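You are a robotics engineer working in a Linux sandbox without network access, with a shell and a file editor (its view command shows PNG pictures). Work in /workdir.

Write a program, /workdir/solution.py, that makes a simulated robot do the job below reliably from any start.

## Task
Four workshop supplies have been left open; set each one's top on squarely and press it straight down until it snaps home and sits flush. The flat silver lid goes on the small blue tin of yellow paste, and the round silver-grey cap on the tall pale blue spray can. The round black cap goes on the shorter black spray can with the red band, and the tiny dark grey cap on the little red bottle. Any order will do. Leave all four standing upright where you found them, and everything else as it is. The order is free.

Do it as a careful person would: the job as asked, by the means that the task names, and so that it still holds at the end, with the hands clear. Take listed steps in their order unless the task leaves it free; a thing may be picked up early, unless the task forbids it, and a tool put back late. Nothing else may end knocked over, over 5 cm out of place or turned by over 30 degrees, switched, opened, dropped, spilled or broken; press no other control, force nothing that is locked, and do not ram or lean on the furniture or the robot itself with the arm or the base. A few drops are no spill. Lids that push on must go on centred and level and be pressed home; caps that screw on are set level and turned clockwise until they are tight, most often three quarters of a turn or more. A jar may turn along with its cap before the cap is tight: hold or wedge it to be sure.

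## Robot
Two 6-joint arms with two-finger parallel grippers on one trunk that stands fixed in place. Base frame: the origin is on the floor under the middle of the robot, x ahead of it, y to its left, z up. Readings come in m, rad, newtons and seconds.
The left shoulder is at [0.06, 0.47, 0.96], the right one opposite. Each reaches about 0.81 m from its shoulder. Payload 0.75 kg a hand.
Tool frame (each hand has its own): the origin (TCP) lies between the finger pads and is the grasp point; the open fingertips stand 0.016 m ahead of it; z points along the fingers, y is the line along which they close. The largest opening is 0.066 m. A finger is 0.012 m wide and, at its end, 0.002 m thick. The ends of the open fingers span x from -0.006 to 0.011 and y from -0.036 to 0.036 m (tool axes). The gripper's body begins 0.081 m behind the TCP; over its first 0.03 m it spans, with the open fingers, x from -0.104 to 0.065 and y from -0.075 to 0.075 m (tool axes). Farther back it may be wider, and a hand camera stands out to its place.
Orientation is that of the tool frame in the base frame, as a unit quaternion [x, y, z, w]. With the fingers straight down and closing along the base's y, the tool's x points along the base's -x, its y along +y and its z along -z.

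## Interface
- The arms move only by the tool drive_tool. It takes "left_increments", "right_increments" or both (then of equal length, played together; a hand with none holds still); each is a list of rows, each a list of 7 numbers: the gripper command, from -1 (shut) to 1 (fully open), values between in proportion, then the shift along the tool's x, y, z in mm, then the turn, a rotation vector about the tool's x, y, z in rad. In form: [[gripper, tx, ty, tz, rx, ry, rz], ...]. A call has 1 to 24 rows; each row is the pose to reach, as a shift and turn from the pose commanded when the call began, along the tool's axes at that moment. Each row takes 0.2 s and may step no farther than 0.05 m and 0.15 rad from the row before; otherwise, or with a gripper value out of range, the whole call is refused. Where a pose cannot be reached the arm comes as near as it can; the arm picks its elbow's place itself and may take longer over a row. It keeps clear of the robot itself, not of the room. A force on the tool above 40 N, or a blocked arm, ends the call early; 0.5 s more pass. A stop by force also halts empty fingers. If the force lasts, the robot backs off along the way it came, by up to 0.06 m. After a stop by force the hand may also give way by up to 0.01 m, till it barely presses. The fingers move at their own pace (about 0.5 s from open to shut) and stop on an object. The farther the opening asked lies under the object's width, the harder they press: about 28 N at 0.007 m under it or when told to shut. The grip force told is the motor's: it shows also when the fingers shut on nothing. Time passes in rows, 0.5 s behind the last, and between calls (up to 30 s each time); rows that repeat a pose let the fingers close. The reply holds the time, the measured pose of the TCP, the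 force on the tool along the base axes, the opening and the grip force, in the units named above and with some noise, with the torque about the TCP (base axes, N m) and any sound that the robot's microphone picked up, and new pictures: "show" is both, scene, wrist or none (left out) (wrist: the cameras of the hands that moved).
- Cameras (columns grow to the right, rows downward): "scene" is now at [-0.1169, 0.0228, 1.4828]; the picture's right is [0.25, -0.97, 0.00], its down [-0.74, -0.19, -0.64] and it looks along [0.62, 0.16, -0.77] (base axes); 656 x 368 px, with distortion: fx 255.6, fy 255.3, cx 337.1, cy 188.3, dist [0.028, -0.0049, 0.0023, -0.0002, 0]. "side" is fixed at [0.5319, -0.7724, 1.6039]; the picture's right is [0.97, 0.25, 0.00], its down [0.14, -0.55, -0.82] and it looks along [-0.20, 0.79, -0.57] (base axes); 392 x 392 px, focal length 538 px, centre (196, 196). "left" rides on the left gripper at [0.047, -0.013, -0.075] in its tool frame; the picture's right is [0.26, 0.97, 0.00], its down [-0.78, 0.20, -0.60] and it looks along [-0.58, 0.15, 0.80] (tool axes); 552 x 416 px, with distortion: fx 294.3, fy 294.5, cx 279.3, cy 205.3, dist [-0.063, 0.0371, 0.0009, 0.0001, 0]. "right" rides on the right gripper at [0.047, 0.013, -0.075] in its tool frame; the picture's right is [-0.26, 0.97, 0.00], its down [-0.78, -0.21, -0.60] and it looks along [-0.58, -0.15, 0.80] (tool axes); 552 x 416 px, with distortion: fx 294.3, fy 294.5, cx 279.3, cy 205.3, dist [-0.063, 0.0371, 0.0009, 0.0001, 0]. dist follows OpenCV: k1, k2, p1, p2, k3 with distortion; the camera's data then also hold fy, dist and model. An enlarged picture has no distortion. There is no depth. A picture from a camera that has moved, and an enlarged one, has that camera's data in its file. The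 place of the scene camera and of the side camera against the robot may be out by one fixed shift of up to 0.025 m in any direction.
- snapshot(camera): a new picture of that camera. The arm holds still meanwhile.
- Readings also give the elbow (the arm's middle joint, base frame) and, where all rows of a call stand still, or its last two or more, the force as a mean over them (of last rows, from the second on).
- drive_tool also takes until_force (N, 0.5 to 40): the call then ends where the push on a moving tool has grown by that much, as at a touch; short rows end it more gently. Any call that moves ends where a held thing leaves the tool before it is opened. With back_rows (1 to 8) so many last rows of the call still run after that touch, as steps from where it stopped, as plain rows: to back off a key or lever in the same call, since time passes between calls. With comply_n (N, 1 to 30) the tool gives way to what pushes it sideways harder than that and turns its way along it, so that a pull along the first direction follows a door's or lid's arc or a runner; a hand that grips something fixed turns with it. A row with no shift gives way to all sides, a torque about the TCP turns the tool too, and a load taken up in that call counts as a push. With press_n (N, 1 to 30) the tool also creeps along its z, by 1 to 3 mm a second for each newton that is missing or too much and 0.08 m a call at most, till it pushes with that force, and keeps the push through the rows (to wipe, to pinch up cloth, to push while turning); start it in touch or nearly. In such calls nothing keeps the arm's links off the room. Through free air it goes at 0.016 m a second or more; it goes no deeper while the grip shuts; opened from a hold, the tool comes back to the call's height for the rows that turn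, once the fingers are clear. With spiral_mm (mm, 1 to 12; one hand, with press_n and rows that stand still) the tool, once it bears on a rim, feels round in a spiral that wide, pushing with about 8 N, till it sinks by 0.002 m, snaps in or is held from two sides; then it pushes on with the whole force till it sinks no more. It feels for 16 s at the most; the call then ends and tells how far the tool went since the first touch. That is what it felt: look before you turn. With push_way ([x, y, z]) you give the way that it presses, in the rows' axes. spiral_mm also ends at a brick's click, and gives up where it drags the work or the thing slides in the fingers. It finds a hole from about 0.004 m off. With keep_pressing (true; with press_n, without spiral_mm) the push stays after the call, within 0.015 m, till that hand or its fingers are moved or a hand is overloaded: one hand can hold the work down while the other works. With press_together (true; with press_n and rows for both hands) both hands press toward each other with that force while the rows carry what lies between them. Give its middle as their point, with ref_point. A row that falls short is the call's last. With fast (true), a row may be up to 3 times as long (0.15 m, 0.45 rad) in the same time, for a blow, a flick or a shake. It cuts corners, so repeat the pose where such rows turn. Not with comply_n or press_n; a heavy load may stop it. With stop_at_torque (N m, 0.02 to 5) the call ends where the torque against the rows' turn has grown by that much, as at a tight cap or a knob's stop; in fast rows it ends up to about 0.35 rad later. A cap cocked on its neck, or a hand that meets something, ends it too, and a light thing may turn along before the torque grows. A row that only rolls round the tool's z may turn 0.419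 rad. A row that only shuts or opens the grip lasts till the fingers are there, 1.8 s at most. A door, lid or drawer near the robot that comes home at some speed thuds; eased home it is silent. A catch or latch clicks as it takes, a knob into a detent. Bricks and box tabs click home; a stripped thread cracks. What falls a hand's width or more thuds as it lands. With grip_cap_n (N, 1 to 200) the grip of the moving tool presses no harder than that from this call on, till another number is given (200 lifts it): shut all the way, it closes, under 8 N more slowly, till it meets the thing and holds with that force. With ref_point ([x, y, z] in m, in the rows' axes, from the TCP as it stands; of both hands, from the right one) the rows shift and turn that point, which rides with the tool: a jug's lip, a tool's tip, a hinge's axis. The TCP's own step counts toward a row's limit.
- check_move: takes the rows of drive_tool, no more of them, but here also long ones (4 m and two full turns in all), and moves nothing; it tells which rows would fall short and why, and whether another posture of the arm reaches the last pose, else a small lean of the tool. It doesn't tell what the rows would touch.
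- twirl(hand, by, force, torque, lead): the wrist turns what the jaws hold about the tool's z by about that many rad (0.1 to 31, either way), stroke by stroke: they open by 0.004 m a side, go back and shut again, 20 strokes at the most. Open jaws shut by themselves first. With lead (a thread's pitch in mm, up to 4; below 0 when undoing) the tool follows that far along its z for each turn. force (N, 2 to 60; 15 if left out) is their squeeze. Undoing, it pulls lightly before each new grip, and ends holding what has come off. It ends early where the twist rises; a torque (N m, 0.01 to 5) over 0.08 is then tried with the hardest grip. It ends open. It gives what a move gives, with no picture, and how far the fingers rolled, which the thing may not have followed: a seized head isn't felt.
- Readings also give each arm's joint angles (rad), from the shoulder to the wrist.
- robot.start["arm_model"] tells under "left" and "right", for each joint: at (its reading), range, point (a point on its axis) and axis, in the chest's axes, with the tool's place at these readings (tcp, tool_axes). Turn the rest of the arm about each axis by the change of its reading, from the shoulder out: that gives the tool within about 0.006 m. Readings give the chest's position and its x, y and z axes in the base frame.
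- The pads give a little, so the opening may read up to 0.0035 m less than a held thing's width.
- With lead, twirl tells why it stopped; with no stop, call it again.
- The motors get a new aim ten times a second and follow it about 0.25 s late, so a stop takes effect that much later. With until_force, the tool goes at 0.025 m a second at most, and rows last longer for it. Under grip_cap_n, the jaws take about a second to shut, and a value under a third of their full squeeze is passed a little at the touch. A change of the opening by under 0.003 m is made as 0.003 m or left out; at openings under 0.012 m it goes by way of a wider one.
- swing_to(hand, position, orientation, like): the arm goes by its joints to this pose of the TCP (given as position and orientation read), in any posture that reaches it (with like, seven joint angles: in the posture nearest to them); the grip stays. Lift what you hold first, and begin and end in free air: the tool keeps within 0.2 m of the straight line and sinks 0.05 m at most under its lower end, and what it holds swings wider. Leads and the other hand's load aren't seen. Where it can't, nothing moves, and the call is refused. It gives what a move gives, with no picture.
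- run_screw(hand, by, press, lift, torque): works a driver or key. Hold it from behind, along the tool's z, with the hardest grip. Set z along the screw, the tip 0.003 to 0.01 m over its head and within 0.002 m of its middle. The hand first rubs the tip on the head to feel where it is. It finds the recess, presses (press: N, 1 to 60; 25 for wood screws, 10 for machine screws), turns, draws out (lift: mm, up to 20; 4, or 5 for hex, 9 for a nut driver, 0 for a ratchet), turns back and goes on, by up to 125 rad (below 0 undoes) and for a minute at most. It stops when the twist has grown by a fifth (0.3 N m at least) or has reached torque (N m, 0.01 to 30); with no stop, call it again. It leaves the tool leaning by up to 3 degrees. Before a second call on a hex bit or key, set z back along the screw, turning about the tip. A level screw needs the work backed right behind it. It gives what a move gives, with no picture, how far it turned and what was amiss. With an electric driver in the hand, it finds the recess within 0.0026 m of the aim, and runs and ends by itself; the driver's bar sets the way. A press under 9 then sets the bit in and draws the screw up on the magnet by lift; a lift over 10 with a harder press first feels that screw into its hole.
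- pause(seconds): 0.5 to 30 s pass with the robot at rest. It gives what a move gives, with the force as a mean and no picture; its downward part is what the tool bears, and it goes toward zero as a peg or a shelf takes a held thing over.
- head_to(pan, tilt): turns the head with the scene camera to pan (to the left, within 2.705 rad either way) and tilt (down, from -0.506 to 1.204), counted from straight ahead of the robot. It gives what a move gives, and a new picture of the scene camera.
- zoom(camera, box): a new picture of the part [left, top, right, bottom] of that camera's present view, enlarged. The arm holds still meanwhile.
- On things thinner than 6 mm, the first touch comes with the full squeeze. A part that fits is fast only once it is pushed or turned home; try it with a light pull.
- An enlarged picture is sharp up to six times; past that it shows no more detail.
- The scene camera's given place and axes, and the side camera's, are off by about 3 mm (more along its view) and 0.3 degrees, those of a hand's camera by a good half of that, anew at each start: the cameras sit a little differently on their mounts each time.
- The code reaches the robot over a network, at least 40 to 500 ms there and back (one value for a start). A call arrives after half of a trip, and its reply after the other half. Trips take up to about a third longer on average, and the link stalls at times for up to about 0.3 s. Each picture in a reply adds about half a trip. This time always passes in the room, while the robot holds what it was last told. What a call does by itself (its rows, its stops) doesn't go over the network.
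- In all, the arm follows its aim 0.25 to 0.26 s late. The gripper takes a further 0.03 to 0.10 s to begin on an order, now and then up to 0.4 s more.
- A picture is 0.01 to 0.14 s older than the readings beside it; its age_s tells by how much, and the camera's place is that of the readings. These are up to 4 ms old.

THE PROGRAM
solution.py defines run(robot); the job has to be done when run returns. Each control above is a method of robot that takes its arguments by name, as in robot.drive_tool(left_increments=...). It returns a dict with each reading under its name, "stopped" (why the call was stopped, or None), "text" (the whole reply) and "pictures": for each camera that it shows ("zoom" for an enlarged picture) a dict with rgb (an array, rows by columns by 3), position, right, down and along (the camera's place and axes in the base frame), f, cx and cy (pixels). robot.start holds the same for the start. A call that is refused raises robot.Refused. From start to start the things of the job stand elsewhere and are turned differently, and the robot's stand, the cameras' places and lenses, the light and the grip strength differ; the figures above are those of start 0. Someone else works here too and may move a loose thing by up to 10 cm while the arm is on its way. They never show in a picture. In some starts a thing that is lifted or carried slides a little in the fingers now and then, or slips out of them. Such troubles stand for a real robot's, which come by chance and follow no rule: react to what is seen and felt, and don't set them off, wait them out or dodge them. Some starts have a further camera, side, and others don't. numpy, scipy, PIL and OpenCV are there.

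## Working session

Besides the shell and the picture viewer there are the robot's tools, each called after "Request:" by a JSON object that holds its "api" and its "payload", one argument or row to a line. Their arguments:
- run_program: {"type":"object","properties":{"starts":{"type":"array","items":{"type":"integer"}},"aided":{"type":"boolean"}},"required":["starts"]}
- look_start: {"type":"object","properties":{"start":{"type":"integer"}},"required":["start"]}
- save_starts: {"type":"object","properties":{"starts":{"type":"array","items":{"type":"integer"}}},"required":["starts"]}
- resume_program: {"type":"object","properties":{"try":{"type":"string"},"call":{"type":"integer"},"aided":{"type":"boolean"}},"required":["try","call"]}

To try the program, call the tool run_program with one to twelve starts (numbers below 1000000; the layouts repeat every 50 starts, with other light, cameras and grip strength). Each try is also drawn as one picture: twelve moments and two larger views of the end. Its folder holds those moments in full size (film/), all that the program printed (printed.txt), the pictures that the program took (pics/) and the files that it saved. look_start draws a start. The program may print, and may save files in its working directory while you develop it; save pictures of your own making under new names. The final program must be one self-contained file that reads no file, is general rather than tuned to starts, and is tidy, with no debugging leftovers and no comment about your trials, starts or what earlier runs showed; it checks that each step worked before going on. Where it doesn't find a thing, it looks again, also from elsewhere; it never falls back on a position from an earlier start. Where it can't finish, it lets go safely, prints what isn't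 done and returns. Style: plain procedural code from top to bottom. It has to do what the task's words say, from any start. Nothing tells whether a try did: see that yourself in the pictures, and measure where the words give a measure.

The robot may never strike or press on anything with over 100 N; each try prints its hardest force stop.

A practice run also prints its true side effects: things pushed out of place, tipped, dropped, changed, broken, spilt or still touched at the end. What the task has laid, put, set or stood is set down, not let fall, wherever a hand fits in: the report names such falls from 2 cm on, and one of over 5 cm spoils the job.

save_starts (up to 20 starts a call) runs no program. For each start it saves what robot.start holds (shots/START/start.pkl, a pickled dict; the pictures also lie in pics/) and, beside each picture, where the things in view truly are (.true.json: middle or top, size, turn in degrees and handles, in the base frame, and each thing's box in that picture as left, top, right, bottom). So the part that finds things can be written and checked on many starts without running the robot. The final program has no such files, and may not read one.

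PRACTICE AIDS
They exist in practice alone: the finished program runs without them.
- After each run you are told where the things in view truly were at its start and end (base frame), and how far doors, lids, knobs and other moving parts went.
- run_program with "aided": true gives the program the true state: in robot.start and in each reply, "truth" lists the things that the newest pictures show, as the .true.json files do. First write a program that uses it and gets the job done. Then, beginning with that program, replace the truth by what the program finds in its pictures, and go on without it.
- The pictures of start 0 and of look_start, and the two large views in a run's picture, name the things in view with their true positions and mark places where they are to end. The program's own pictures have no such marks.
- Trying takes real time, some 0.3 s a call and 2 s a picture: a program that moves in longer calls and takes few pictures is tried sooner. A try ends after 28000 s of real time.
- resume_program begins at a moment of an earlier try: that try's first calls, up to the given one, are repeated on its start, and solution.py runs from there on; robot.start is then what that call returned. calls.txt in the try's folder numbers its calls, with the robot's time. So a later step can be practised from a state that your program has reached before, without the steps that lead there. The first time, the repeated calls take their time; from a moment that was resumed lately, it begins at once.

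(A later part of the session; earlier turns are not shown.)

```bash
cd /workdir && wc -l src/*.py && cat src/p1_geom.py src/p2_calib.py
```

```text
  206 src/p1_geom.py
  195 src/p2_calib.py
  137 src/p3_shapes.py
  181 src/p4_find.py
  169 src/p5_motion.py
  227 src/p6_plan.py
  277 src/p7_hand.py
  181 src/p8_main.py
 1573 total
import itertools
from types import SimpleNamespace

import cv2
import numpy as np
from numpy.linalg import inv, norm
from scipy.sparse.csgraph import dijkstra
from scipy.spatial import ConvexHull
from scipy.spatial.transform import Rotation

MM = 0.001
DEG = np.pi / 180
BENCH = 0.9  # height of the bench top; the calibration takes up any difference
UP = np.array([0.0, 0.0, 1.0])
HANDS = ("left", "right")


# ---------------------------------------------------------------- geometry

def unit(v):
    return v / norm(v, axis=-1, keepdims=True)


def turn(vector):
    return cv2.Rodrigues(np.array(vector, float))[0]


def turn_vector(rotation):
    return Rotation.from_matrix(rotation).as_rotvec()


def pose(rotation, place):
    frame = np.eye(4)
    frame[:3, :3], frame[:3, 3] = rotation, place
    return frame


def nudged(frame, change):
    """The frame shifted by change[:3] and turned about its origin by change[3:]."""
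    return pose(turn(change[3:]) @ frame[:3, :3], frame[:3, 3] + change[:3])


def shifted(frame, shift):
    return pose(frame[:3, :3], frame[:3, 3] + shift)


def difference(frame, other):
    """The change that takes other to frame."""
    return np.r_[frame[:3, 3] - other[:3, 3], turn_vector(frame[:3, :3] @ other[:3, :3].T)]


def placed(frame, points):
    return points @ frame[:3, :3].T + frame[:3, 3]


def standing(x, y, yaw=0.0, height=0.0):
    return pose(turn(UP * yaw), (x, y, BENCH + height))


def yaw_of(frame):
    return np.arctan2(frame[1, 0], frame[0, 0])


def upright(frame, rise=0.0, turned=0.0):
    """The level frame straight above this one, turned against it."""
    return pose(turn(UP * (yaw_of(frame) + turned)), frame[:3, 3] + UP * rise)


def raised(frame, rise=0.0, turned=0.0):
    """The frame moved along its own z and turned about it."""
    return frame @ pose(turn(UP * turned), UP * rise)


def leans(frame):
    return frame[2, 2] < np.cos(3 * DEG)


def hinged(angle, y):
    """The turn about a line that runs along x at this y."""
    return pose(turn((angle, 0, 0)), (0, y, 0)) @ pose(np.eye(3), (0, -y, 0))


def given_camera(picture):
    axes = np.array([picture["right"], picture["down"], picture["along"]]).T
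    return pose(turn(turn_vector(axes)), picture["position"])


def project(picture, camera, points):
    seen = (points - camera[:3, 3]) @ camera[:3, :3]
    depth = np.maximum(seen[..., 2], 1e-4)
    x, y = seen[..., 0] / depth, seen[..., 1] / depth
    if "dist" in picture:
        k1, k2, p1, p2, k3 = picture["dist"]
        r2 = np.minimum(x * x + y * y, 3.0)
        gain = 1 + r2 * (k1 + r2 * (k2 + r2 * k3))
        x, y = (x * gain + 2 * p1 * x * y + p2 * (r2 + 2 * x * x),
                y * gain + p1 * (r2 + 2 * y * y) + 2 * p2 * x * y)
    return np.stack([picture["cx"] + picture["f"] * x,
                     picture["cy"] + picture.get("fy", picture["f"]) * y], -1)


def sight_lines(picture):
    """The line of sight of every pixel, in the camera's own axes."""
    rows, columns = picture["rgb"].shape[:2]
    pixels = np.stack(np.meshgrid(np.arange(columns), np.arange(rows)), -1).astype(float)
    lens = np.array([[picture["f"], 0, picture["cx"]],
                     [0, picture.get("fy", picture["f"]), picture["cy"]], [0, 0, 1]])
    flat = cv2.undistortPoints(pixels.reshape(-1, 1, 2), lens, np.array(picture.get("dist", [0.0] * 5)))
    return np.dstack([flat.reshape(rows, columns, 2), np.ones((rows, columns))])


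def on_bench(camera, lines):
    ways = lines @ camera[:3, :3].T
    return camera[:3, 3] + ways * ((BENCH - camera[2, 3]) / np.minimum(ways[..., 2:], -1e-3))


def in_picture(picture, pixels, border=0):
    rows, columns = picture["rgb"].shape[:2]
    return np.all((pixels >= border) & (pixels <= np.array([columns, rows]) - 1 - border), -1)


def sample(image, pixels):
    pixels = pixels.astype(np.float32)
    return cv2.remap(image, pixels[..., 0], pixels[..., 1], cv2.INTER_LINEAR)


def slopes(function, size, step=1e-5):
    """The derivatives at zero of a function of a vector, along a new last axis."""
    here = function(np.zeros(size))
    return np.stack([(function(change * step) - here) / step for change in np.eye(size)], -1)


# ---------------------------------------------------------------- the arms' kinematics

def about_y(angle):
    c, s, o = np.cos(angle), np.sin(angle), np.zeros_like(angle)
    return np.stack([c, o, s, o, o + 1, o, -s, o, c], -1).reshape(np.shape(angle) + (3, 3))


def about_z(angle):
    c, s, o = np.cos(angle), np.sin(angle), np.zeros_like(angle)
    return np.stack([c, -s, o, s, c, o, o, o, o + 1], -1).reshape(np.shape(angle) + (3, 3))


def describe_arm(start, hand):
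    """Link lengths, limits and camera mount of one arm, with its state for the control."""
    model, joints = start["arm_model"][hand], [0, 1, 3, 4, 5, 6]
    chest = np.array(start["chest position"])
    shoulder, elbow, wrist = (chest + model["point"][k] for k in (1, 3, 5))
    tool = pose(turn(turn_vector(np.array(model["tool_axes"]).T)), chest + model["tcp"])
    mirror = np.sign(model["axis"][0][2])
    signs = np.array([mirror, 1, 1, mirror, 1, mirror])
    joint_angles = signs * np.array(model["at"])[joints]
    upper = (elbow - shoulder) @ about_z(joint_angles[0])
    return SimpleNamespace(
        name=hand, shoulder=shoulder, limits=np.array(model["range"])[joints],
        lengths=(norm(upper), norm(wrist - elbow), norm(tool[:3, 3] - wrist)),
        bend=np.arctan2(upper[0], upper[2]) - joint_angles[1],
        mount=inv(tool) @ given_camera(start["pictures"][hand]),
        errors=np.arange(21) + 6 + 21 * HANDS.index(hand),
        aim=None, way=np.array([0, 1.0, 0, 0, 0, 0]), opening=0.066, held=None, ready=False, calibrated_at=joint_angles)


def links(arm, q):
    """Elbow, wrist, tool axes and tool point for joint angles of any leading shape."""
    waist = about_z(q[..., 0])
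    elbow = arm.shoulder + arm.lengths[0] * (waist @ about_y(q[..., 1] + arm.bend))[..., 2]
    forearm = waist @ about_y(q[..., 1] + q[..., 2])
    wrist = elbow + arm.lengths[1] * forearm[..., 2]
    axes = forearm @ about_z(q[..., 3]) @ about_y(q[..., 4]) @ about_z(q[..., 5])
    return elbow, wrist, axes, wrist + arm.lengths[2] * axes[..., 2]


def forward(arm, q):
    return pose(*links(arm, q)[2:])


def jacobian(arm, q):
    elbow, wrist, axes, tip = links(arm, q)
    across = about_z(q[0])[:, 1]
    hinges = np.array([UP, across, across, unit(wrist - elbow), axes @ about_z(-q[5])[:, 1], axes[:, 2]])
    points = np.array([arm.shoulder, arm.shoulder, elbow, wrist, wrist, wrist])
    return np.vstack([np.cross(hinges, tip - points).T, hinges.T])


def inverse(arm, frames, least_bend=0.0):
    """Joint angles for tool frames of any leading shape; out of reach, the elbow keeps its least bend."""
    upper, fore, hand = arm.lengths
    wrist = frames[..., :3, 3] - hand * frames[..., :3, 2] - arm.shoulder
    waist = np.arctan2(wrist[..., 1], wrist[..., 0])
    elbow = np.arccos(np.clip((np.sum(wrist ** 2, -1) - upper ** 2 - fore ** 2) / (2 * upper * fore), -1, np.cos(least_bend)))
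    slope = (np.arctan2(norm(wrist[..., :2], axis=-1), wrist[..., 2])
             - np.arctan2(fore * np.sin(elbow), upper + fore * np.cos(elbow)))
    rest = np.swapaxes(about_z(waist) @ about_y(slope + elbow), -1, -2) @ frames[..., :3, :3]
    return np.stack([waist, slope - arm.bend, elbow + arm.bend,
                     np.arctan2(rest[..., 1, 2], rest[..., 0, 2]),
                     np.arccos(np.clip(rest[..., 2, 2], -1, 1)),
                     np.arctan2(rest[..., 2, 1], -rest[..., 2, 0])], -1)


def weight_torques(arm, q):
    """About what each joint bears of the arm's own weight (N m)."""
    elbow, wrist, _, tip = links(arm, q)
    out = about_z(q[..., 0])[..., 0]
    upper, fore, hand = (np.sum(link * out, -1) for link in (elbow - arm.shoulder, wrist - elbow, tip - wrist))
    return np.stack([0 * hand, 20 * upper + 12 * fore + 2.5 * hand, 12 * fore + 2.5 * hand, 0 * hand, 2.5 * hand, 0 * hand], -1)


# ---------------------------------------------------------------- calibration
# One Kalman state holds the scene camera's error (6 numbers) and, for each arm, its joints'
# offsets (6), its sag (3), its camera's seat (6) and a rest that drifts as the arm travels (6).
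# It is measured by matching the bench's grain in a hand's picture with the survey picture.

SCENE_SPREAD = [15 * MM] * 3 + [0.35 * DEG] * 3
ARM_SPREAD = ([0.008] * 3 + [0.04] * 3 + [0.001, 0.002, 0.01] + [2 * MM] * 3 + [0.25 * DEG] * 3
              + [2 * MM, 2 * MM, 4 * MM] + [0.1 * DEG] * 3)
DRIFT = np.array([0.4 * MM] * 3 + [0.06 * DEG] * 3)  # for each root of a radian travelled


def bent(arm, errors, q):
    """The angles that the links truly have at these readings."""
    sag = np.zeros(6)
    sag[[1, 2, 4]] = errors[6:9]
    return q + errors[:6] + sag * (weight_torques(arm, q) - (0, 6.0, 3.5, 0, 0, 0))


def tool_error(arm, errors, q):
    """The true tool frame in the axes of the one that is read."""
    return inv(forward(arm, q)) @ nudged(forward(arm, bent(arm, errors, q)), errors[15:])


def joints_for(job, arm, tools):
    """The joint readings at which the tool truly has these frames, of any leading shape."""
    errors, tools = job.errors[arm.errors], np.array(tools)
    tools[..., :3, 3] -= errors[15:18]
    tools[..., :3, :3] = turn(-errors[18:]) @ tools[..., :3, :3]
    q = inverse(arm, tools, 0.15)
    return 2 * q - bent(arm, errors, q)


def true_tool(job, arm):
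    return arm.read @ tool_error(arm, job.errors[arm.errors], arm.q)


def true_camera(job, picture, errors=None):
    errors = job.errors if errors is None else errors
    arm = picture["arm"]
    if arm is None:
        return nudged(given_camera(picture), errors[:6])
    return picture_tool(picture, errors) @ nudged(np.eye(4), errors[arm.errors][9:15]) @ arm.mount


def picture_tool(picture, errors):
    arm = picture["arm"]
    return picture["read"] @ tool_error(arm, errors[arm.errors], picture["q"])


def log_grey(picture):
    return np.log(picture["rgb"].astype(np.float32).mean(2) + 5)


def grain(grey, valid, blur):
    weight = valid.astype(np.float32)
    fine, coarse = (cv2.GaussianBlur(grey * weight, (0, 0), s) / (cv2.GaussianBlur(weight, (0, 0), s) + 1e-6)
                    for s in (blur, 5 * blur))
    return np.tanh((fine - coarse) / 0.04) * weight


def match_patches(expected, valid, seen, half, search):
    """Where patches of the expected picture lie in the one seen, and how sharply in each direction."""
    seen = cv2.copyMakeBorder(seen, search, search, search, search, cv2.BORDER_CONSTANT, value=0)
    found = []
    for v in range(half, expected.shape[0] - half, half + 2):
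        for u in range(half, expected.shape[1] - half, half + 2):
            patch = np.s_[v - half:v + half + 1, u - half:u + half + 1]
            if valid[patch].mean() < 0.85:
                continue
            window = seen[v - half:v + half + 1 + 2 * search, u - half:u + half + 1 + 2 * search]
            scores = cv2.matchTemplate(window, expected[patch], cv2.TM_CCOEFF_NORMED)
            _, best, _, (i, j) = cv2.minMaxLoc(scores)
            if best < 0.45 or min(i, j) == 0 or max(i, j) == 2 * search:
                continue
            near = scores[j - 1:j + 2, i - 1:i + 2].astype(float)
            skew = (near[0, 2] + near[2, 0] - near[0, 0] - near[2, 2]) / 4
            curve = np.array([[2 * best - near[1, 0] - near[1, 2], skew], [skew, 2 * best - near[0, 1] - near[2, 1]]])
            sharp, ways = np.linalg.eigh(curve)
            if sharp[0] > 1e-4:
                rest = np.linalg.solve(curve, [near[1, 2] - near[1, 0], near[2, 1] - near[0, 1]]) / 2
                there = np.array([u + i - search, v + j - search]) + np.clip(rest, -1, 1)
                found.append(((u, v), there, (ways * np.sqrt(sharp / sharp[1])).T))
    return [np.array(column) for column in zip(*found)]


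def robust_update(misses, slope, spread, tolerance):
    """Kalman step for pixel misses among which many are wrong: (change, new spread, number that agree)."""
    random, trust = np.random.default_rng(0), inv(spread)
    change, support = None, -1
    for _ in range(250):
        few = random.choice(len(misses), 3, replace=False)
        rows = slope[few].reshape(6, -1)
        guess = spread @ rows.T @ np.linalg.solve(rows @ spread @ rows.T + np.eye(6) * tolerance ** 2, misses[few].ravel())
        score = np.exp(-0.5 * np.sum((misses - slope @ guess) ** 2, 1) / tolerance ** 2).sum() - 0.1 * guess @ trust @ guess
        if change is None or score > support:
            change, support = guess, score
    rows = slope.reshape(2 * len(misses), -1)
    for _ in range(10):
        left = np.sum((misses - slope @ change) ** 2, 1) / tolerance ** 2
        weighted = rows.T * np.repeat(1 / (1 + left) ** 2, 2) / tolerance ** 2
        after = inv(trust + weighted @ rows)
        change = after @ weighted @ misses.ravel()
    return change, after, int(np.sum(left < 2))


def calibrate(job, picture):
    """Refine the calibration by one picture of a hand's camera; False if it shows too little bench."""
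    arm, survey = picture["arm"], job.survey
    drifting = arm.errors[15:]
    job.spread[drifting, drifting] += DRIFT ** 2 * np.abs(picture["q"] - arm.calibrated_at).sum()
    arm.calibrated_at = picture["q"]
    lines, grey, errors = sight_lines(picture), log_grey(picture), job.errors
    for blur, half, search, tolerance in ((1.6, 22, 50, 4.0), (1.1, 16, 8, 1.5), (1.0, 16, 3, 0.8)):
        camera, scene = true_camera(job, picture, errors), true_camera(job, survey, errors)
        spots = on_bench(camera, lines)
        there = project(survey, scene, spots)
        valid = ((sample(survey["bare"], there) > 0.99) & in_picture(survey, there)
                 & (norm(spots - camera[:3, 3], axis=-1) < 5 * (camera[2, 3] - BENCH)))
        matches = match_patches(grain(sample(survey["grey"], there), valid, blur), valid,
                                grain(grey, np.ones_like(valid), blur), half, search)
        if not matches or len(matches[0]) < 12:
            return False
        pixels, seen, sharpness = matches
        scene_lines = (spots[pixels[:, 1], pixels[:, 0]] - scene[:3, 3]) @ scene[:3, :3]

        def expected(change):
            marks = on_bench(true_camera(job, survey, errors + change), scene_lines)
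            return np.einsum("nij,nj->ni", sharpness, project(picture, true_camera(job, picture, errors + change), marks) - seen)

        slope = slopes(expected, len(errors))
        misses = slope @ (errors - job.errors) - expected(0 * errors)
        change, spread, agreeing = robust_update(misses, slope, job.spread, tolerance)
        errors = job.errors + change
    if agreeing < max(15, 0.5 * len(misses)):
        return False
    before, after = true_camera(job, survey), true_camera(job, survey, errors)
    for thing in job.things.values():
        if thing.frame is not None:
            foot = np.r_[thing.frame[:2, 3], BENCH]
            thing.frame = shifted(thing.frame, on_bench(after, placed(inv(before), foot)) - foot)
    job.errors, job.spread = errors, (spread + spread.T) / 2
    return True


# ---------------------------------------------------------------- the survey picture

def stitched(tiles):
    """Enlarged pictures of one view, joined into one."""
    focus = tiles[0]["f"]
    low = np.min([-np.array([t["cx"], t["cy"]]) / t["f"] for t in tiles], 0) * focus
    high = np.max([(np.array(t["rgb"].shape[1::-1]) - 1 - (t["cx"], t["cy"])) / t["f"] for t in tiles], 0) * focus
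    size = tuple((high - low).astype(int))
    total, weight = np.zeros(size[::-1] + (3,), np.float32), np.zeros(size[::-1], np.float32)
    for tile in tiles:
        scale = focus / tile["f"]
        warp = np.array([[scale, 0, -low[0] - scale * tile["cx"]], [0, scale, -low[1] - scale * tile["cy"]]])
        ramps = [np.clip(np.minimum(np.arange(n), np.arange(n)[::-1]) - 2, 0, 30) for n in tile["rgb"].shape[:2]]
        share = cv2.warpAffine(np.outer(*ramps).astype(np.float32), warp, size)
        total += share[..., None] * cv2.warpAffine(tile["rgb"].astype(np.float32), warp, size, flags=cv2.INTER_CUBIC)
        weight += share
    covered = weight > 0
    total[covered] /= weight[covered, None]
    total[~covered] = np.median(total[covered][::50], 0)
    return dict(tiles[0], rgb=np.clip(total + 0.5, 0, 255).astype(np.uint8), covered=covered, cx=-low[0], cy=-low[1])


def bench_colour(job, picture):
    """The bench's colour in a picture: the median over the part of it where the work stands."""
    spots = np.stack(np.meshgrid(np.arange(0.4, 0.7, 0.004), np.arange(-0.45, 0.45, 0.004), [BENCH]), -1).reshape(-1, 3)
    pixels = project(picture, true_camera(job, picture), spots)
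    pixels = pixels[in_picture(picture, pixels)].astype(int)
    colours = picture["rgb"][pixels[:, 1], pixels[:, 0]] if len(pixels) > 30 else picture["rgb"].reshape(-1, 3)
    return np.median(colours, 0).astype(np.float32) + 5


def mark_bare_bench(job, survey):
    """Note which pixels of the survey show the bench top itself."""
    colour = np.log((cv2.medianBlur(survey["rgb"], 9).astype(np.float32) + 5) / bench_colour(job, survey))
    plain = (np.abs(colour.mean(2)) < 0.42) & (np.ptp(colour, axis=2) < 0.2) & survey["covered"]
    _, labels, sizes, _ = cv2.connectedComponentsWithStats(cv2.erode(plain.astype(np.uint8), np.ones((7, 7))))
    survey["bare"] = (labels == 1 + np.argmax(sizes[1:, cv2.CC_STAT_AREA])).astype(np.float32)
    survey["grey"] = log_grey(survey)


def is_bare(job, places):
    """How far the survey shows bare bench at these x and y (0 to 1)."""
    feet = np.c_[places, np.full(len(places), BENCH)]
    return sample(job.survey["bare"], project(job.survey, true_camera(job, job.survey), feet)[None])[0]


def bench_front(job):
    ys = np.linspace(-0.4, 0.4, 81)
    return next((x for x in np.arange(0.3, 0.5, 0.005) if is_bare(job, np.c_[np.full_like(ys, x), ys]).mean() > 0.5), 0.3)
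```

```bash
cd /workdir && cat src/p3_shapes.py src/p4_find.py
```

```text
# ---------------------------------------------------------------- the things' shapes

def ring(z, half_length, half_width, corner):
    angles = (np.arange(32) + 0.5) * np.pi / 16
    way = np.c_[np.cos(angles), np.sin(angles)]
    return np.c_[corner * way + np.sign(way) * (half_length - corner, half_width - corner), np.full(32, z)]


def solid(points):
    """A convex part from points in mm: its faces' planes, and its edges with the two faces beside each."""
    points = np.unique(np.round(points, 9), axis=0) * MM
    hull = ConvexHull(points)
    faces = np.c_[np.repeat(np.arange(hull.nsimplex), 3), hull.neighbors.ravel()]
    ends = hull.simplices[:, [[1, 2], [0, 2], [0, 1]]].reshape(-1, 2)
    flatness = np.prod(hull.equations[faces, :3], 1).sum(1)
    real = (faces[:, 0] < faces[:, 1]) & (flatness < 0.99999)
    return SimpleNamespace(points=points, planes=np.unique(np.round(hull.equations, 7), axis=0),
                           edges=points[ends[real]], sides=hull.equations[faces[real]], sharp=flatness[real] < 0.9)


def lathe(*profile):
    return solid(np.vstack([ring(z, radius, radius, radius) for radius, z in profile]))


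def rounded_box(length, width, low, high, radius):
    rings = []
    for angle in np.linspace(0, np.pi / 2, 7):
        corner, rise = radius * np.sin(angle), radius * (1 - np.cos(angle))
        rings += [ring(z, length / 2 - radius + corner, width / 2 - radius + corner, corner)
                  for z in (low + rise, high - rise)]
    return solid(np.vstack(rings))


def plate(length, width, low, high):
    return solid(np.vstack([ring(z, length / 2, width / 2, 0) for z in (low, high)]))


# The outlines of the letters printed on the lid, as x and y in mm from its middle.
LETTERS = (
    (-16.9, -4.55, -16.9, 4.65, -10.25, 4.65, -10.25, 3.3, -15.1, 3.3, -15.1, 0.4, -10.4, 0.4, -10.4, -1, -15.1, -1, -15.1, -4.55),
    (-8.7, -4.55, -8.7, 4.65, -6.95, 4.65, -6.95, -3.15, -2, -3.15, -2, -4.55),
    (-0.5, 4.65, -0.5, -1.7, 0.15, -3.4, 1.4, -4.35, 3.4, -4.7, 5.4, -4.4, 6.9, -3.2, 7.45, -1.7,
     7.45, 4.65, 5.7, 4.65, 5.7, -1.4, 4.9, -2.9, 3.4, -3.3, 2, -2.9, 1.25, -1.4, 1.25, 4.65),
    (8.6, -4.55, 11.65, 0.35, 8.9, 4.65, 10.7, 4.65, 12.8, 1.45, 14.9, 4.65, 16.7, 4.65, 14, 0.35,
     17.05, -4.55, 15.15, -4.55, 12.8, -0.85, 10.45, -4.55))


def lettering(way, z):
    """A flat part whose edges are those of the letters, reading one way (1) or the other (-1)."""
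    loops = [np.insert(way * np.reshape(letter, (-1, 2)), 2, z, axis=1) * MM for letter in LETTERS]
    part = plate(35, 10, z - 0.05, z)
    part.edges = np.vstack([np.stack([loop, np.roll(loop, 1, 0)], 1) for loop in loops])
    part.sides, part.sharp = np.tile(np.r_[UP, -z * MM], (len(part.edges), 2, 1)), True
    return part


# A finger's sections along the tool's z: z, back and front x, inner and outer y from its pad.
FINGER = np.array([(15.06, -1.19, 9.26, 0.0, 0.2), (-35.0, -18.4, 18.73, 4.6, 24.1), (-70.0, -26.0, 28.0, 7.8, 30.0)])


def finger(side, sections, gap=0.0):
    return solid(np.array([(x, side * (y + gap / 2), z) for z, back, front, inner, outer in sections
                           for x in (back, front) for y in (inner, outer)]))


FINGERS = {side: finger(side, FINGER + (0.6, -0.6, 0.6, -0.5, 1.0)) for side in (-1, 1)}


def parts_at(thing, frame):
    """A cap's skirt shows only once it is off the bench."""
    return thing.lifted if frame[2, 3] > BENCH + 4 * MM else thing.parts


def hidden(eye, points, part):
    """Which points the part hides from the eye, all in the part's own axes."""
    start = part.planes[:, :3] @ eye + part.planes[:, 3] + 0.2 * MM
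    rate = (points - eye) @ part.planes[:, :3].T
    crossing = -start / np.where(rate == 0, 1e-12, rate)
    return np.where(rate < 0, crossing, 0).max(1) < np.minimum(np.where(rate >= 0, crossing, 1).min(1), 1)


def outline(picture, camera, parts, frame, blockers, count):
    """Points (in the parts' axes) on their visible edges, with their normals in the picture.

    Count points are spread over those edges that lie within the picture."""
    eye, edges = placed(inv(frame), camera[:3, 3]), []
    for part in parts:
        facing = (part.sides @ np.r_[eye, 1] > 0).sum(1)
        edges.append(part.edges[(facing == 1) | (facing == 2) & part.sharp])
    edges = np.vstack(edges)
    if not len(edges):
        return np.zeros((0, 3)), np.zeros((0, 2))
    reach = np.r_[0, np.cumsum(norm(np.cross(edges[:, 1] - edges[:, 0], unit(edges[:, 0] - eye)), axis=1))]
    index, share = np.divmod(np.interp((np.arange(6 * count) + 0.5) / (6 * count) * reach[-1], reach, np.arange(len(reach))), 1)
    first, last = edges[index.astype(int)].transpose(1, 0, 2)
    points = first + share[:, None] * (last - first)
    pixels = project(picture, camera, placed(frame, points))
    along = project(picture, camera, placed(frame, points + 1e-4 * unit(last - first))) - pixels
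    seen = np.flatnonzero(in_picture(picture, pixels, 4) & (norm(along, axis=1) > 0))
    seen = seen[::max(round(len(seen) / count), 1)]
    for part, place in [(part, frame) for part in parts] + blockers:
        seen = seen[~hidden(placed(inv(place), camera[:3, 3]), placed(inv(place) @ frame, points[seen]), part)]
    return points[seen], unit(along[seen][:, ::-1] * (1, -1))


# ---------------------------------------------------------------- fitting shapes to pictures

def edge_map(picture, blur=0):
    """Edges as vectors at twice their normal's angle; all clear edges count about alike."""
    maps = picture.setdefault("edges", {})
    if not maps:
        smooth = cv2.GaussianBlur(picture["rgb"].astype(np.float32), (0, 0), 1.1)
        dx, dy = cv2.Sobel(smooth, -1, 1, 0), cv2.Sobel(smooth, -1, 0, 1)
        energy = (dx * dx + dy * dy).sum(2)
        level = cv2.GaussianBlur(energy, (0, 0), 3) + 2 * np.median(energy[::4, ::4]) + 10
        maps[0] = np.dstack([(dx * dx - dy * dy).sum(2), 2 * (dx * dy).sum(2)]) / level[..., None]
    if blur not in maps:
        maps[blur] = cv2.GaussianBlur(maps[0], (0, 0), blur) * np.sqrt(1 + blur ** 2)
    return maps[blur]


def edge_strength(edges, pixels, normals):
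    doubled = np.stack([normals[..., 0] ** 2 - normals[..., 1] ** 2, 2 * normals[..., 0] * normals[..., 1]], -1)
    return np.sum(sample(edges, pixels) * doubled, -1)


def nearest_edges(picture, pixels, normals, reach):
    """How far along each normal the likeliest edge lies (pixels), and how clear it is (0 to 1)."""
    steps = np.arange(-np.ceil(2 * reach) - 1, np.ceil(2 * reach) + 2)
    profile = edge_strength(edge_map(picture), pixels[:, None] + steps[:, None] * normals[:, None], normals[:, None])
    before, here, after = profile[:, :-2], profile[:, 1:-1], profile[:, 2:]
    clear = np.clip(here / 1.5, 0, 1) * (here > before) * (here >= after)
    best = np.arange(len(pixels)), np.argmax(clear * np.exp(-0.5 * (steps[1:-1] / reach) ** 2), 1)
    rest = (after - before)[best] / np.maximum(2 * (2 * here - before - after)[best], 1e-6)
    return steps[1:-1][best[1]] + np.clip(rest, -0.5, 0.5), clear[best]


def fit_edges(picture, camera, parts, blockers, moved, spread, change, reaches):
    """Improve the change for which the parts, in the frame moved(change), have their edges on the picture's.

    The spread tells how large each number of the change may be. Returns the share of the edges
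    that agree and the change."""
    trust = 1 / np.square(spread)
    for reach in reaches:
        points, normals = outline(picture, camera, parts, moved(change), blockers, 300)
        if len(points) < 25:
            return 0.0, change

        def pixels(more):
            return project(picture, camera, placed(moved(change + more), points))

        offsets, clear = nearest_edges(picture, pixels(0), normals, reach)
        slope, step = slopes(lambda more: np.sum(pixels(more) * normals, 1), len(spread)), 0 * change
        for width in reach * np.array([2, 1, 0.7, 0.6, 0.6]):
            weighted = slope.T * clear / (1 + ((offsets - slope @ step) / width) ** 2) ** 2 / 20
            step = np.linalg.solve(weighted @ slope + np.diag(trust), weighted @ offsets - trust * change)
        change = change + step
    return np.mean(clear * np.exp(-0.5 * ((offsets - slope @ step) / 1.2) ** 2)), change


def fit(job, picture, thing, moved, spread, reaches=(8, 5, 3, 2, 1.5, 1.5)):
    """Fit a thing to a picture. From close by, print tells more than a shiny rim, whose bright part shifts with the light."""
    camera, blockers, frame = true_camera(job, picture), blockers_of(job, picture, thing), moved(0 * spread)
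    support, change = fit_edges(picture, camera, parts_at(thing, frame), blockers, moved, spread, 0 * spread, reaches)
    if thing.prints and pixels_per_metre(job, picture, frame[:3, 3]) > 3000:
        starts = [0 * spread] + [change + np.r_[shift, 0 * spread[3:]] for shift in grid(1 * MM, 1 * MM, (1, 1, 0))]
        fits = [fit_edges(picture, camera, [part], blockers, moved, spread, start, (4, 2.5, 1.5, 1.5))
                for part in thing.prints for start in starts]
        job.fits = support, change, fits  #dev
        support, change = max(fits + [(0.75 * support, change)], key=lambda found: found[0])
    return change, support


def resting(thing, frame, level):
    """The frame at the height at which the thing's lowest point lies at a level over the bench."""
    return shifted(frame, UP * (BENCH + level + thing.skin[:, 2].min() - placed(frame, thing.skin)[:, 2].min()))


def fit_standing(job, picture, thing, frame, spread):
    """Fit a thing that stands level or, if the frame leans, rests with one edge on the bench: (frame, support)."""
    def moved(change):
        return resting(thing, nudged(frame, change), change[2]) if leans(frame) else nudged(frame, change)

    spread = np.r_[spread[:3], spread[3:5] + 8 * DEG * leans(frame), spread[5] if thing.yaws > 1 else 1e-5]
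    change, support = fit(job, picture, thing, moved, spread)
    return moved(change), support


def pixels_per_metre(job, picture, place):
    return picture["f"] / norm(place - true_camera(job, picture)[:3, 3])


def scan(job, picture, thing, frame, shifts, blockers):
    """How well the thing's outline matches the picture at each shift from the frame."""
    camera = true_camera(job, picture)
    points, normals = outline(picture, camera, parts_at(thing, frame), frame, blockers, 100)
    if len(points) < 20:
        return np.zeros(len(shifts))
    edges = edge_map(picture, int(np.clip(pixels_per_metre(job, picture, frame[:3, 3]) * 0.8 * MM, 2, 6)))
    pixels = project(picture, camera, placed(frame, points) + shifts[:, None])
    return np.clip(edge_strength(edges, pixels, normals), -0.5, 2).mean(1)


def grid(reach, step, axes):
    """Shifts of up to reach along the axes that are marked with 1."""
    return np.stack(np.meshgrid(*[np.arange(-reach * used, reach * used + step / 2, step) for used in axes]), -1).reshape(-1, 3)


def seat_camera(job, picture):
    """Refine where a hand's camera sits against the fingers, from their own outline."""
    seat, tool = picture["arm"].errors[9:12], picture_tool(picture, job.errors)
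    parts = [finger(side, FINGER[:2], picture["gap"] / MM) for side in (-1, 1)]
    for part in parts:
        at_tip = part.edges[..., 2].max(1) > 0
        part.edges, part.sides, part.sharp = part.edges[at_tip], part.sides[at_tip], False
    fingers, shifts = SimpleNamespace(name="fingers", parts=parts, lifted=parts, prints=()), grid(7.5 * MM, 0.75 * MM, (1, 1, 1))
    rough = shifts[np.argmax(scan(job, picture, fingers, tool, shifts @ tool[:3, :3].T, []))]
    change, support = fit(job, picture, fingers, lambda change: tool @ pose(np.eye(3), rough + change), np.full(3, 2 * MM))
    job.dbg = rough + change, support  #dev
    if support > 0.65:
        gain = job.spread[:, seat] @ inv(job.spread[np.ix_(seat, seat)] + np.eye(3) * (0.6 * MM) ** 2)
        job.errors, job.spread = job.errors - gain @ (rough + change), job.spread - gain @ job.spread[seat]


def likeness(job, picture, thing, points, shade):
    """How far the picture has the thing's own colour, darkened by shade, at these points (0 to 1)."""
    if "tints" not in picture:
        picture["tints"] = np.log((cv2.blur(picture["rgb"], (7, 7)).astype(np.float32) + 5) / bench_colour(job, picture))
    pixels = project(picture, true_camera(job, picture), points)
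    red, green, blue = sample(picture["tints"], pixels[None])[0].T + shade
    return in_picture(picture, pixels) * np.clip(0.5 + np.min(thing.tint(red, green, blue), 0) / 0.3, 0, 1)


def swelling(thing, swell):
    """The map that widens and lengthens a thing about its middle, as a squeeze does to a thin cap."""
    return pose(np.diag(1 + swell[[0, 0, 1]]), -UP * swell[1] * thing.height / 2)


def blockers_of(job, picture, thing):
    """The parts that may stand between the camera and the thing, each with its frame."""
    parts = [(part, other.frame @ swelling(other, other.swell)) for other in job.things.values()
             if other is not thing and other.frame is not None for part in other.cover or parts_at(other, other.frame)]
    if picture["arm"] and thing.name != "fingers":
        tool = picture_tool(picture, job.errors)
        parts += [(FINGERS[side], shifted(tool, tool[:3, 1] * side * picture["gap"] / 2)) for side in (-1, 1)]
    return parts


STANDING_SPREAD = np.array([10 * MM, 10 * MM, 1 * MM, 0.1 * DEG, 0.1 * DEG, 10 * DEG])
LEANINGS = [turn(angle * DEG * way) for angle in (17, 33) for way in ring(0, 1, 1, 1)[::4] @ turn(UP * np.pi / 32)]


def search(job, picture, thing, low, high, level, tilts=(np.eye(3),)):
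    """The best place for the thing, resting at a level over the bench, within a rectangle: (frame, score from 0 to 1)."""
    blockers, found, cell, shade = blockers_of(job, picture, thing), [], 50 * MM, 0.45 * (len(tilts) > 1)
    turns = [resting(thing, pose(turn(UP * yaw) @ tilt, (0, 0, 0)), level) for yaw in np.arange(thing.yaws) * np.pi / thing.yaws for tilt in tilts]
    for x, y in itertools.product(np.arange(low[0], high[0], cell), np.arange(low[1], high[1], cell)):
        spots = np.stack(np.meshgrid(np.arange(x, min(x + cell, high[0]), 1.5 * MM),
                                     np.arange(y, min(y + cell, high[1]), 1.5 * MM), 0), -1).reshape(-1, 3)
        spots = spots[np.mean([likeness(job, picture, thing, spots + turns[0][:3, 3] + point, shade) for point in thing.swatch[::7]], 0) > 0.4]
        if len(spots):
            middle = spots.mean(0)
            scores = np.array([scan(job, picture, thing, shifted(frame, middle), spots - middle, blockers) for frame in turns])
            for way in np.argsort(-scores.max(1))[:len(tilts) // 2 + 1]:
                found.append((scores[way].max(), shifted(turns[way], spots[scores[way].argmax()])))
    best, camera = (None, 0.0), true_camera(job, picture)
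    for _, frame in sorted(found, key=lambda entry: -entry[0])[:7 + len(tilts)]:
        frame, score = fit_standing(job, picture, thing, frame, STANDING_SPREAD)
        visible, whole = (len(outline(picture, camera, parts_at(thing, frame), frame, before, 100)[0]) for before in (blockers, []))
        score *= np.sqrt(visible / max(whole, 40)) * likeness(job, picture, thing, placed(frame, thing.swatch), shade).mean()
        score -= 0.15 * sum(norm(frame[:3, 3] - place) < 10 * MM for place in thing.disproved)
        if score > best[1]:
            best = frame, score
    return best


def describe_things():
    """The four supplies and their tops, large ones first; lengths in mm.

    A tint lists what is positive where a picture has the thing's colour, from the logarithms
    of red, green and blue against the bench's."""
    def thing(name, parts, bulk, yaws, least_score, swatch_height, tint, lifted=None, cover=None, prints=()):
        size = np.vstack([part.points for part in parts]).max(0)
        swatch = np.vstack([ring(swatch_height * MM, 1, 1, 1)[::2] * (*share * size[:2], 1) for share in (0.8, 0.5)])
        skin = np.linspace(*(cover or lifted or parts)[0].edges.transpose(1, 0, 2), 5).reshape(-1, 3)
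        return name, SimpleNamespace(
            name=name, parts=parts, lifted=lifted or parts, cover=cover, prints=prints, skin=skin[::len(skin) // 60 | 1],
            bulk=np.array(bulk) * MM, height=bulk[-1][1] * MM, yaws=yaws, least_score=least_score, swatch=swatch, tint=tint,
            frame=None, level=0.0, swell=np.zeros(2), seen=False, searches=0, doubted=None, disproved=[], carried=False)

    def button(top):
        return lathe((7.4, top - 11.3), (7.4, top - 1), (6.4, top))

    things = dict([
        thing("blue can", [lathe((32, 0), (32, 153.4)), lathe((32, 153.4), (32, 156), (25.8, 166), (16.4, 174)),
                           lathe((16.4, 174), (16.4, 177)), button(192)], [(32, 163), (20, 177), (8, 192)],
              1, 0.47, 120, lambda r, g, b: (g - 0.35, b - r + 0.25)),
        thing("black can", [lathe((25, 0), (25, 123.8), (21.1, 125.9)), lathe((21.1, 125.9), (16.1, 144)), button(159)],
              [(25, 126), (19, 144), (8, 159)], 1, 0.46, 90, lambda r, g, b: (0.45 - np.minimum(r, g),)),
        thing("tin", [plate(56, 32, 16.85, 16.9)], [(35, 17)], 30, 0.8, 17, lambda r, g, b: (g - 0.4, g - b - 0.25)),
        thing("bottle", [rounded_box(22, 16, 0, 40.2, 5), lathe((3.55, 40.2), (1.3, 50))], [(12, 40), (4, 50)],
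              10, 0.57, 36, lambda r, g, b: (r - 0.3, r - g - 0.1)),
        thing("silver cap", [lathe((25, 0), (25, 35), (22, 38))], [(25, 38)], 1, 0.52, 38, lambda r, g, b: (g - 0.2,),
              [lathe((25, -5.25), (25, 35), (22, 38))]),
        thing("black cap", [lathe((23, 0), (23, 35), (20.1, 38))], [(23, 38)], 1, 0.52, 38, lambda r, g, b: (0.25 - g,),
              [lathe((23, -4.55), (23, 35), (20.1, 38))]),
        thing("lid", [plate(64.8, 40.8, 4.3, 4.35)], [(37, 5)], 30, 0.78, 5, lambda r, g, b: (g - 0.35, 0.4 - np.abs(r - b)),
              cover=[plate(67, 43, -0.5, 5)], prints=[lettering(way, 5) for way in (1, -1)]),
        thing("tiny cap", [lathe((8, 0), (7, 14))], [(8, 14)],
              1, 0.6, 14, lambda r, g, b: (0.75 - g, g + 0.15, 0.4 - np.abs(r - b)))])
    for name, base, seat, shoulder, width, hover, tip_height, pitch, soft in (
            ("lid", "tin", 17.5, 0, 42, 16, 1.1, 15, False), ("tiny cap", "bottle", 40, 40.2, 15.6, 15, 5.5, 15, False),
            ("black cap", "black can", 139, 125, 46, 10, 18, 30, True), ("silver cap", "blue can", 172, 167, 50, 10, 18, 30, True)):
        vars(things[name]).update(base=things[base], seat=seat * MM, shoulder=shoulder * MM, width=width * MM, hover=hover * MM,
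                                  tip_height=tip_height * MM, pitch=pitch * DEG, soft=soft, done=False, pushed=False, tries=0, failures=0)
    return things
```

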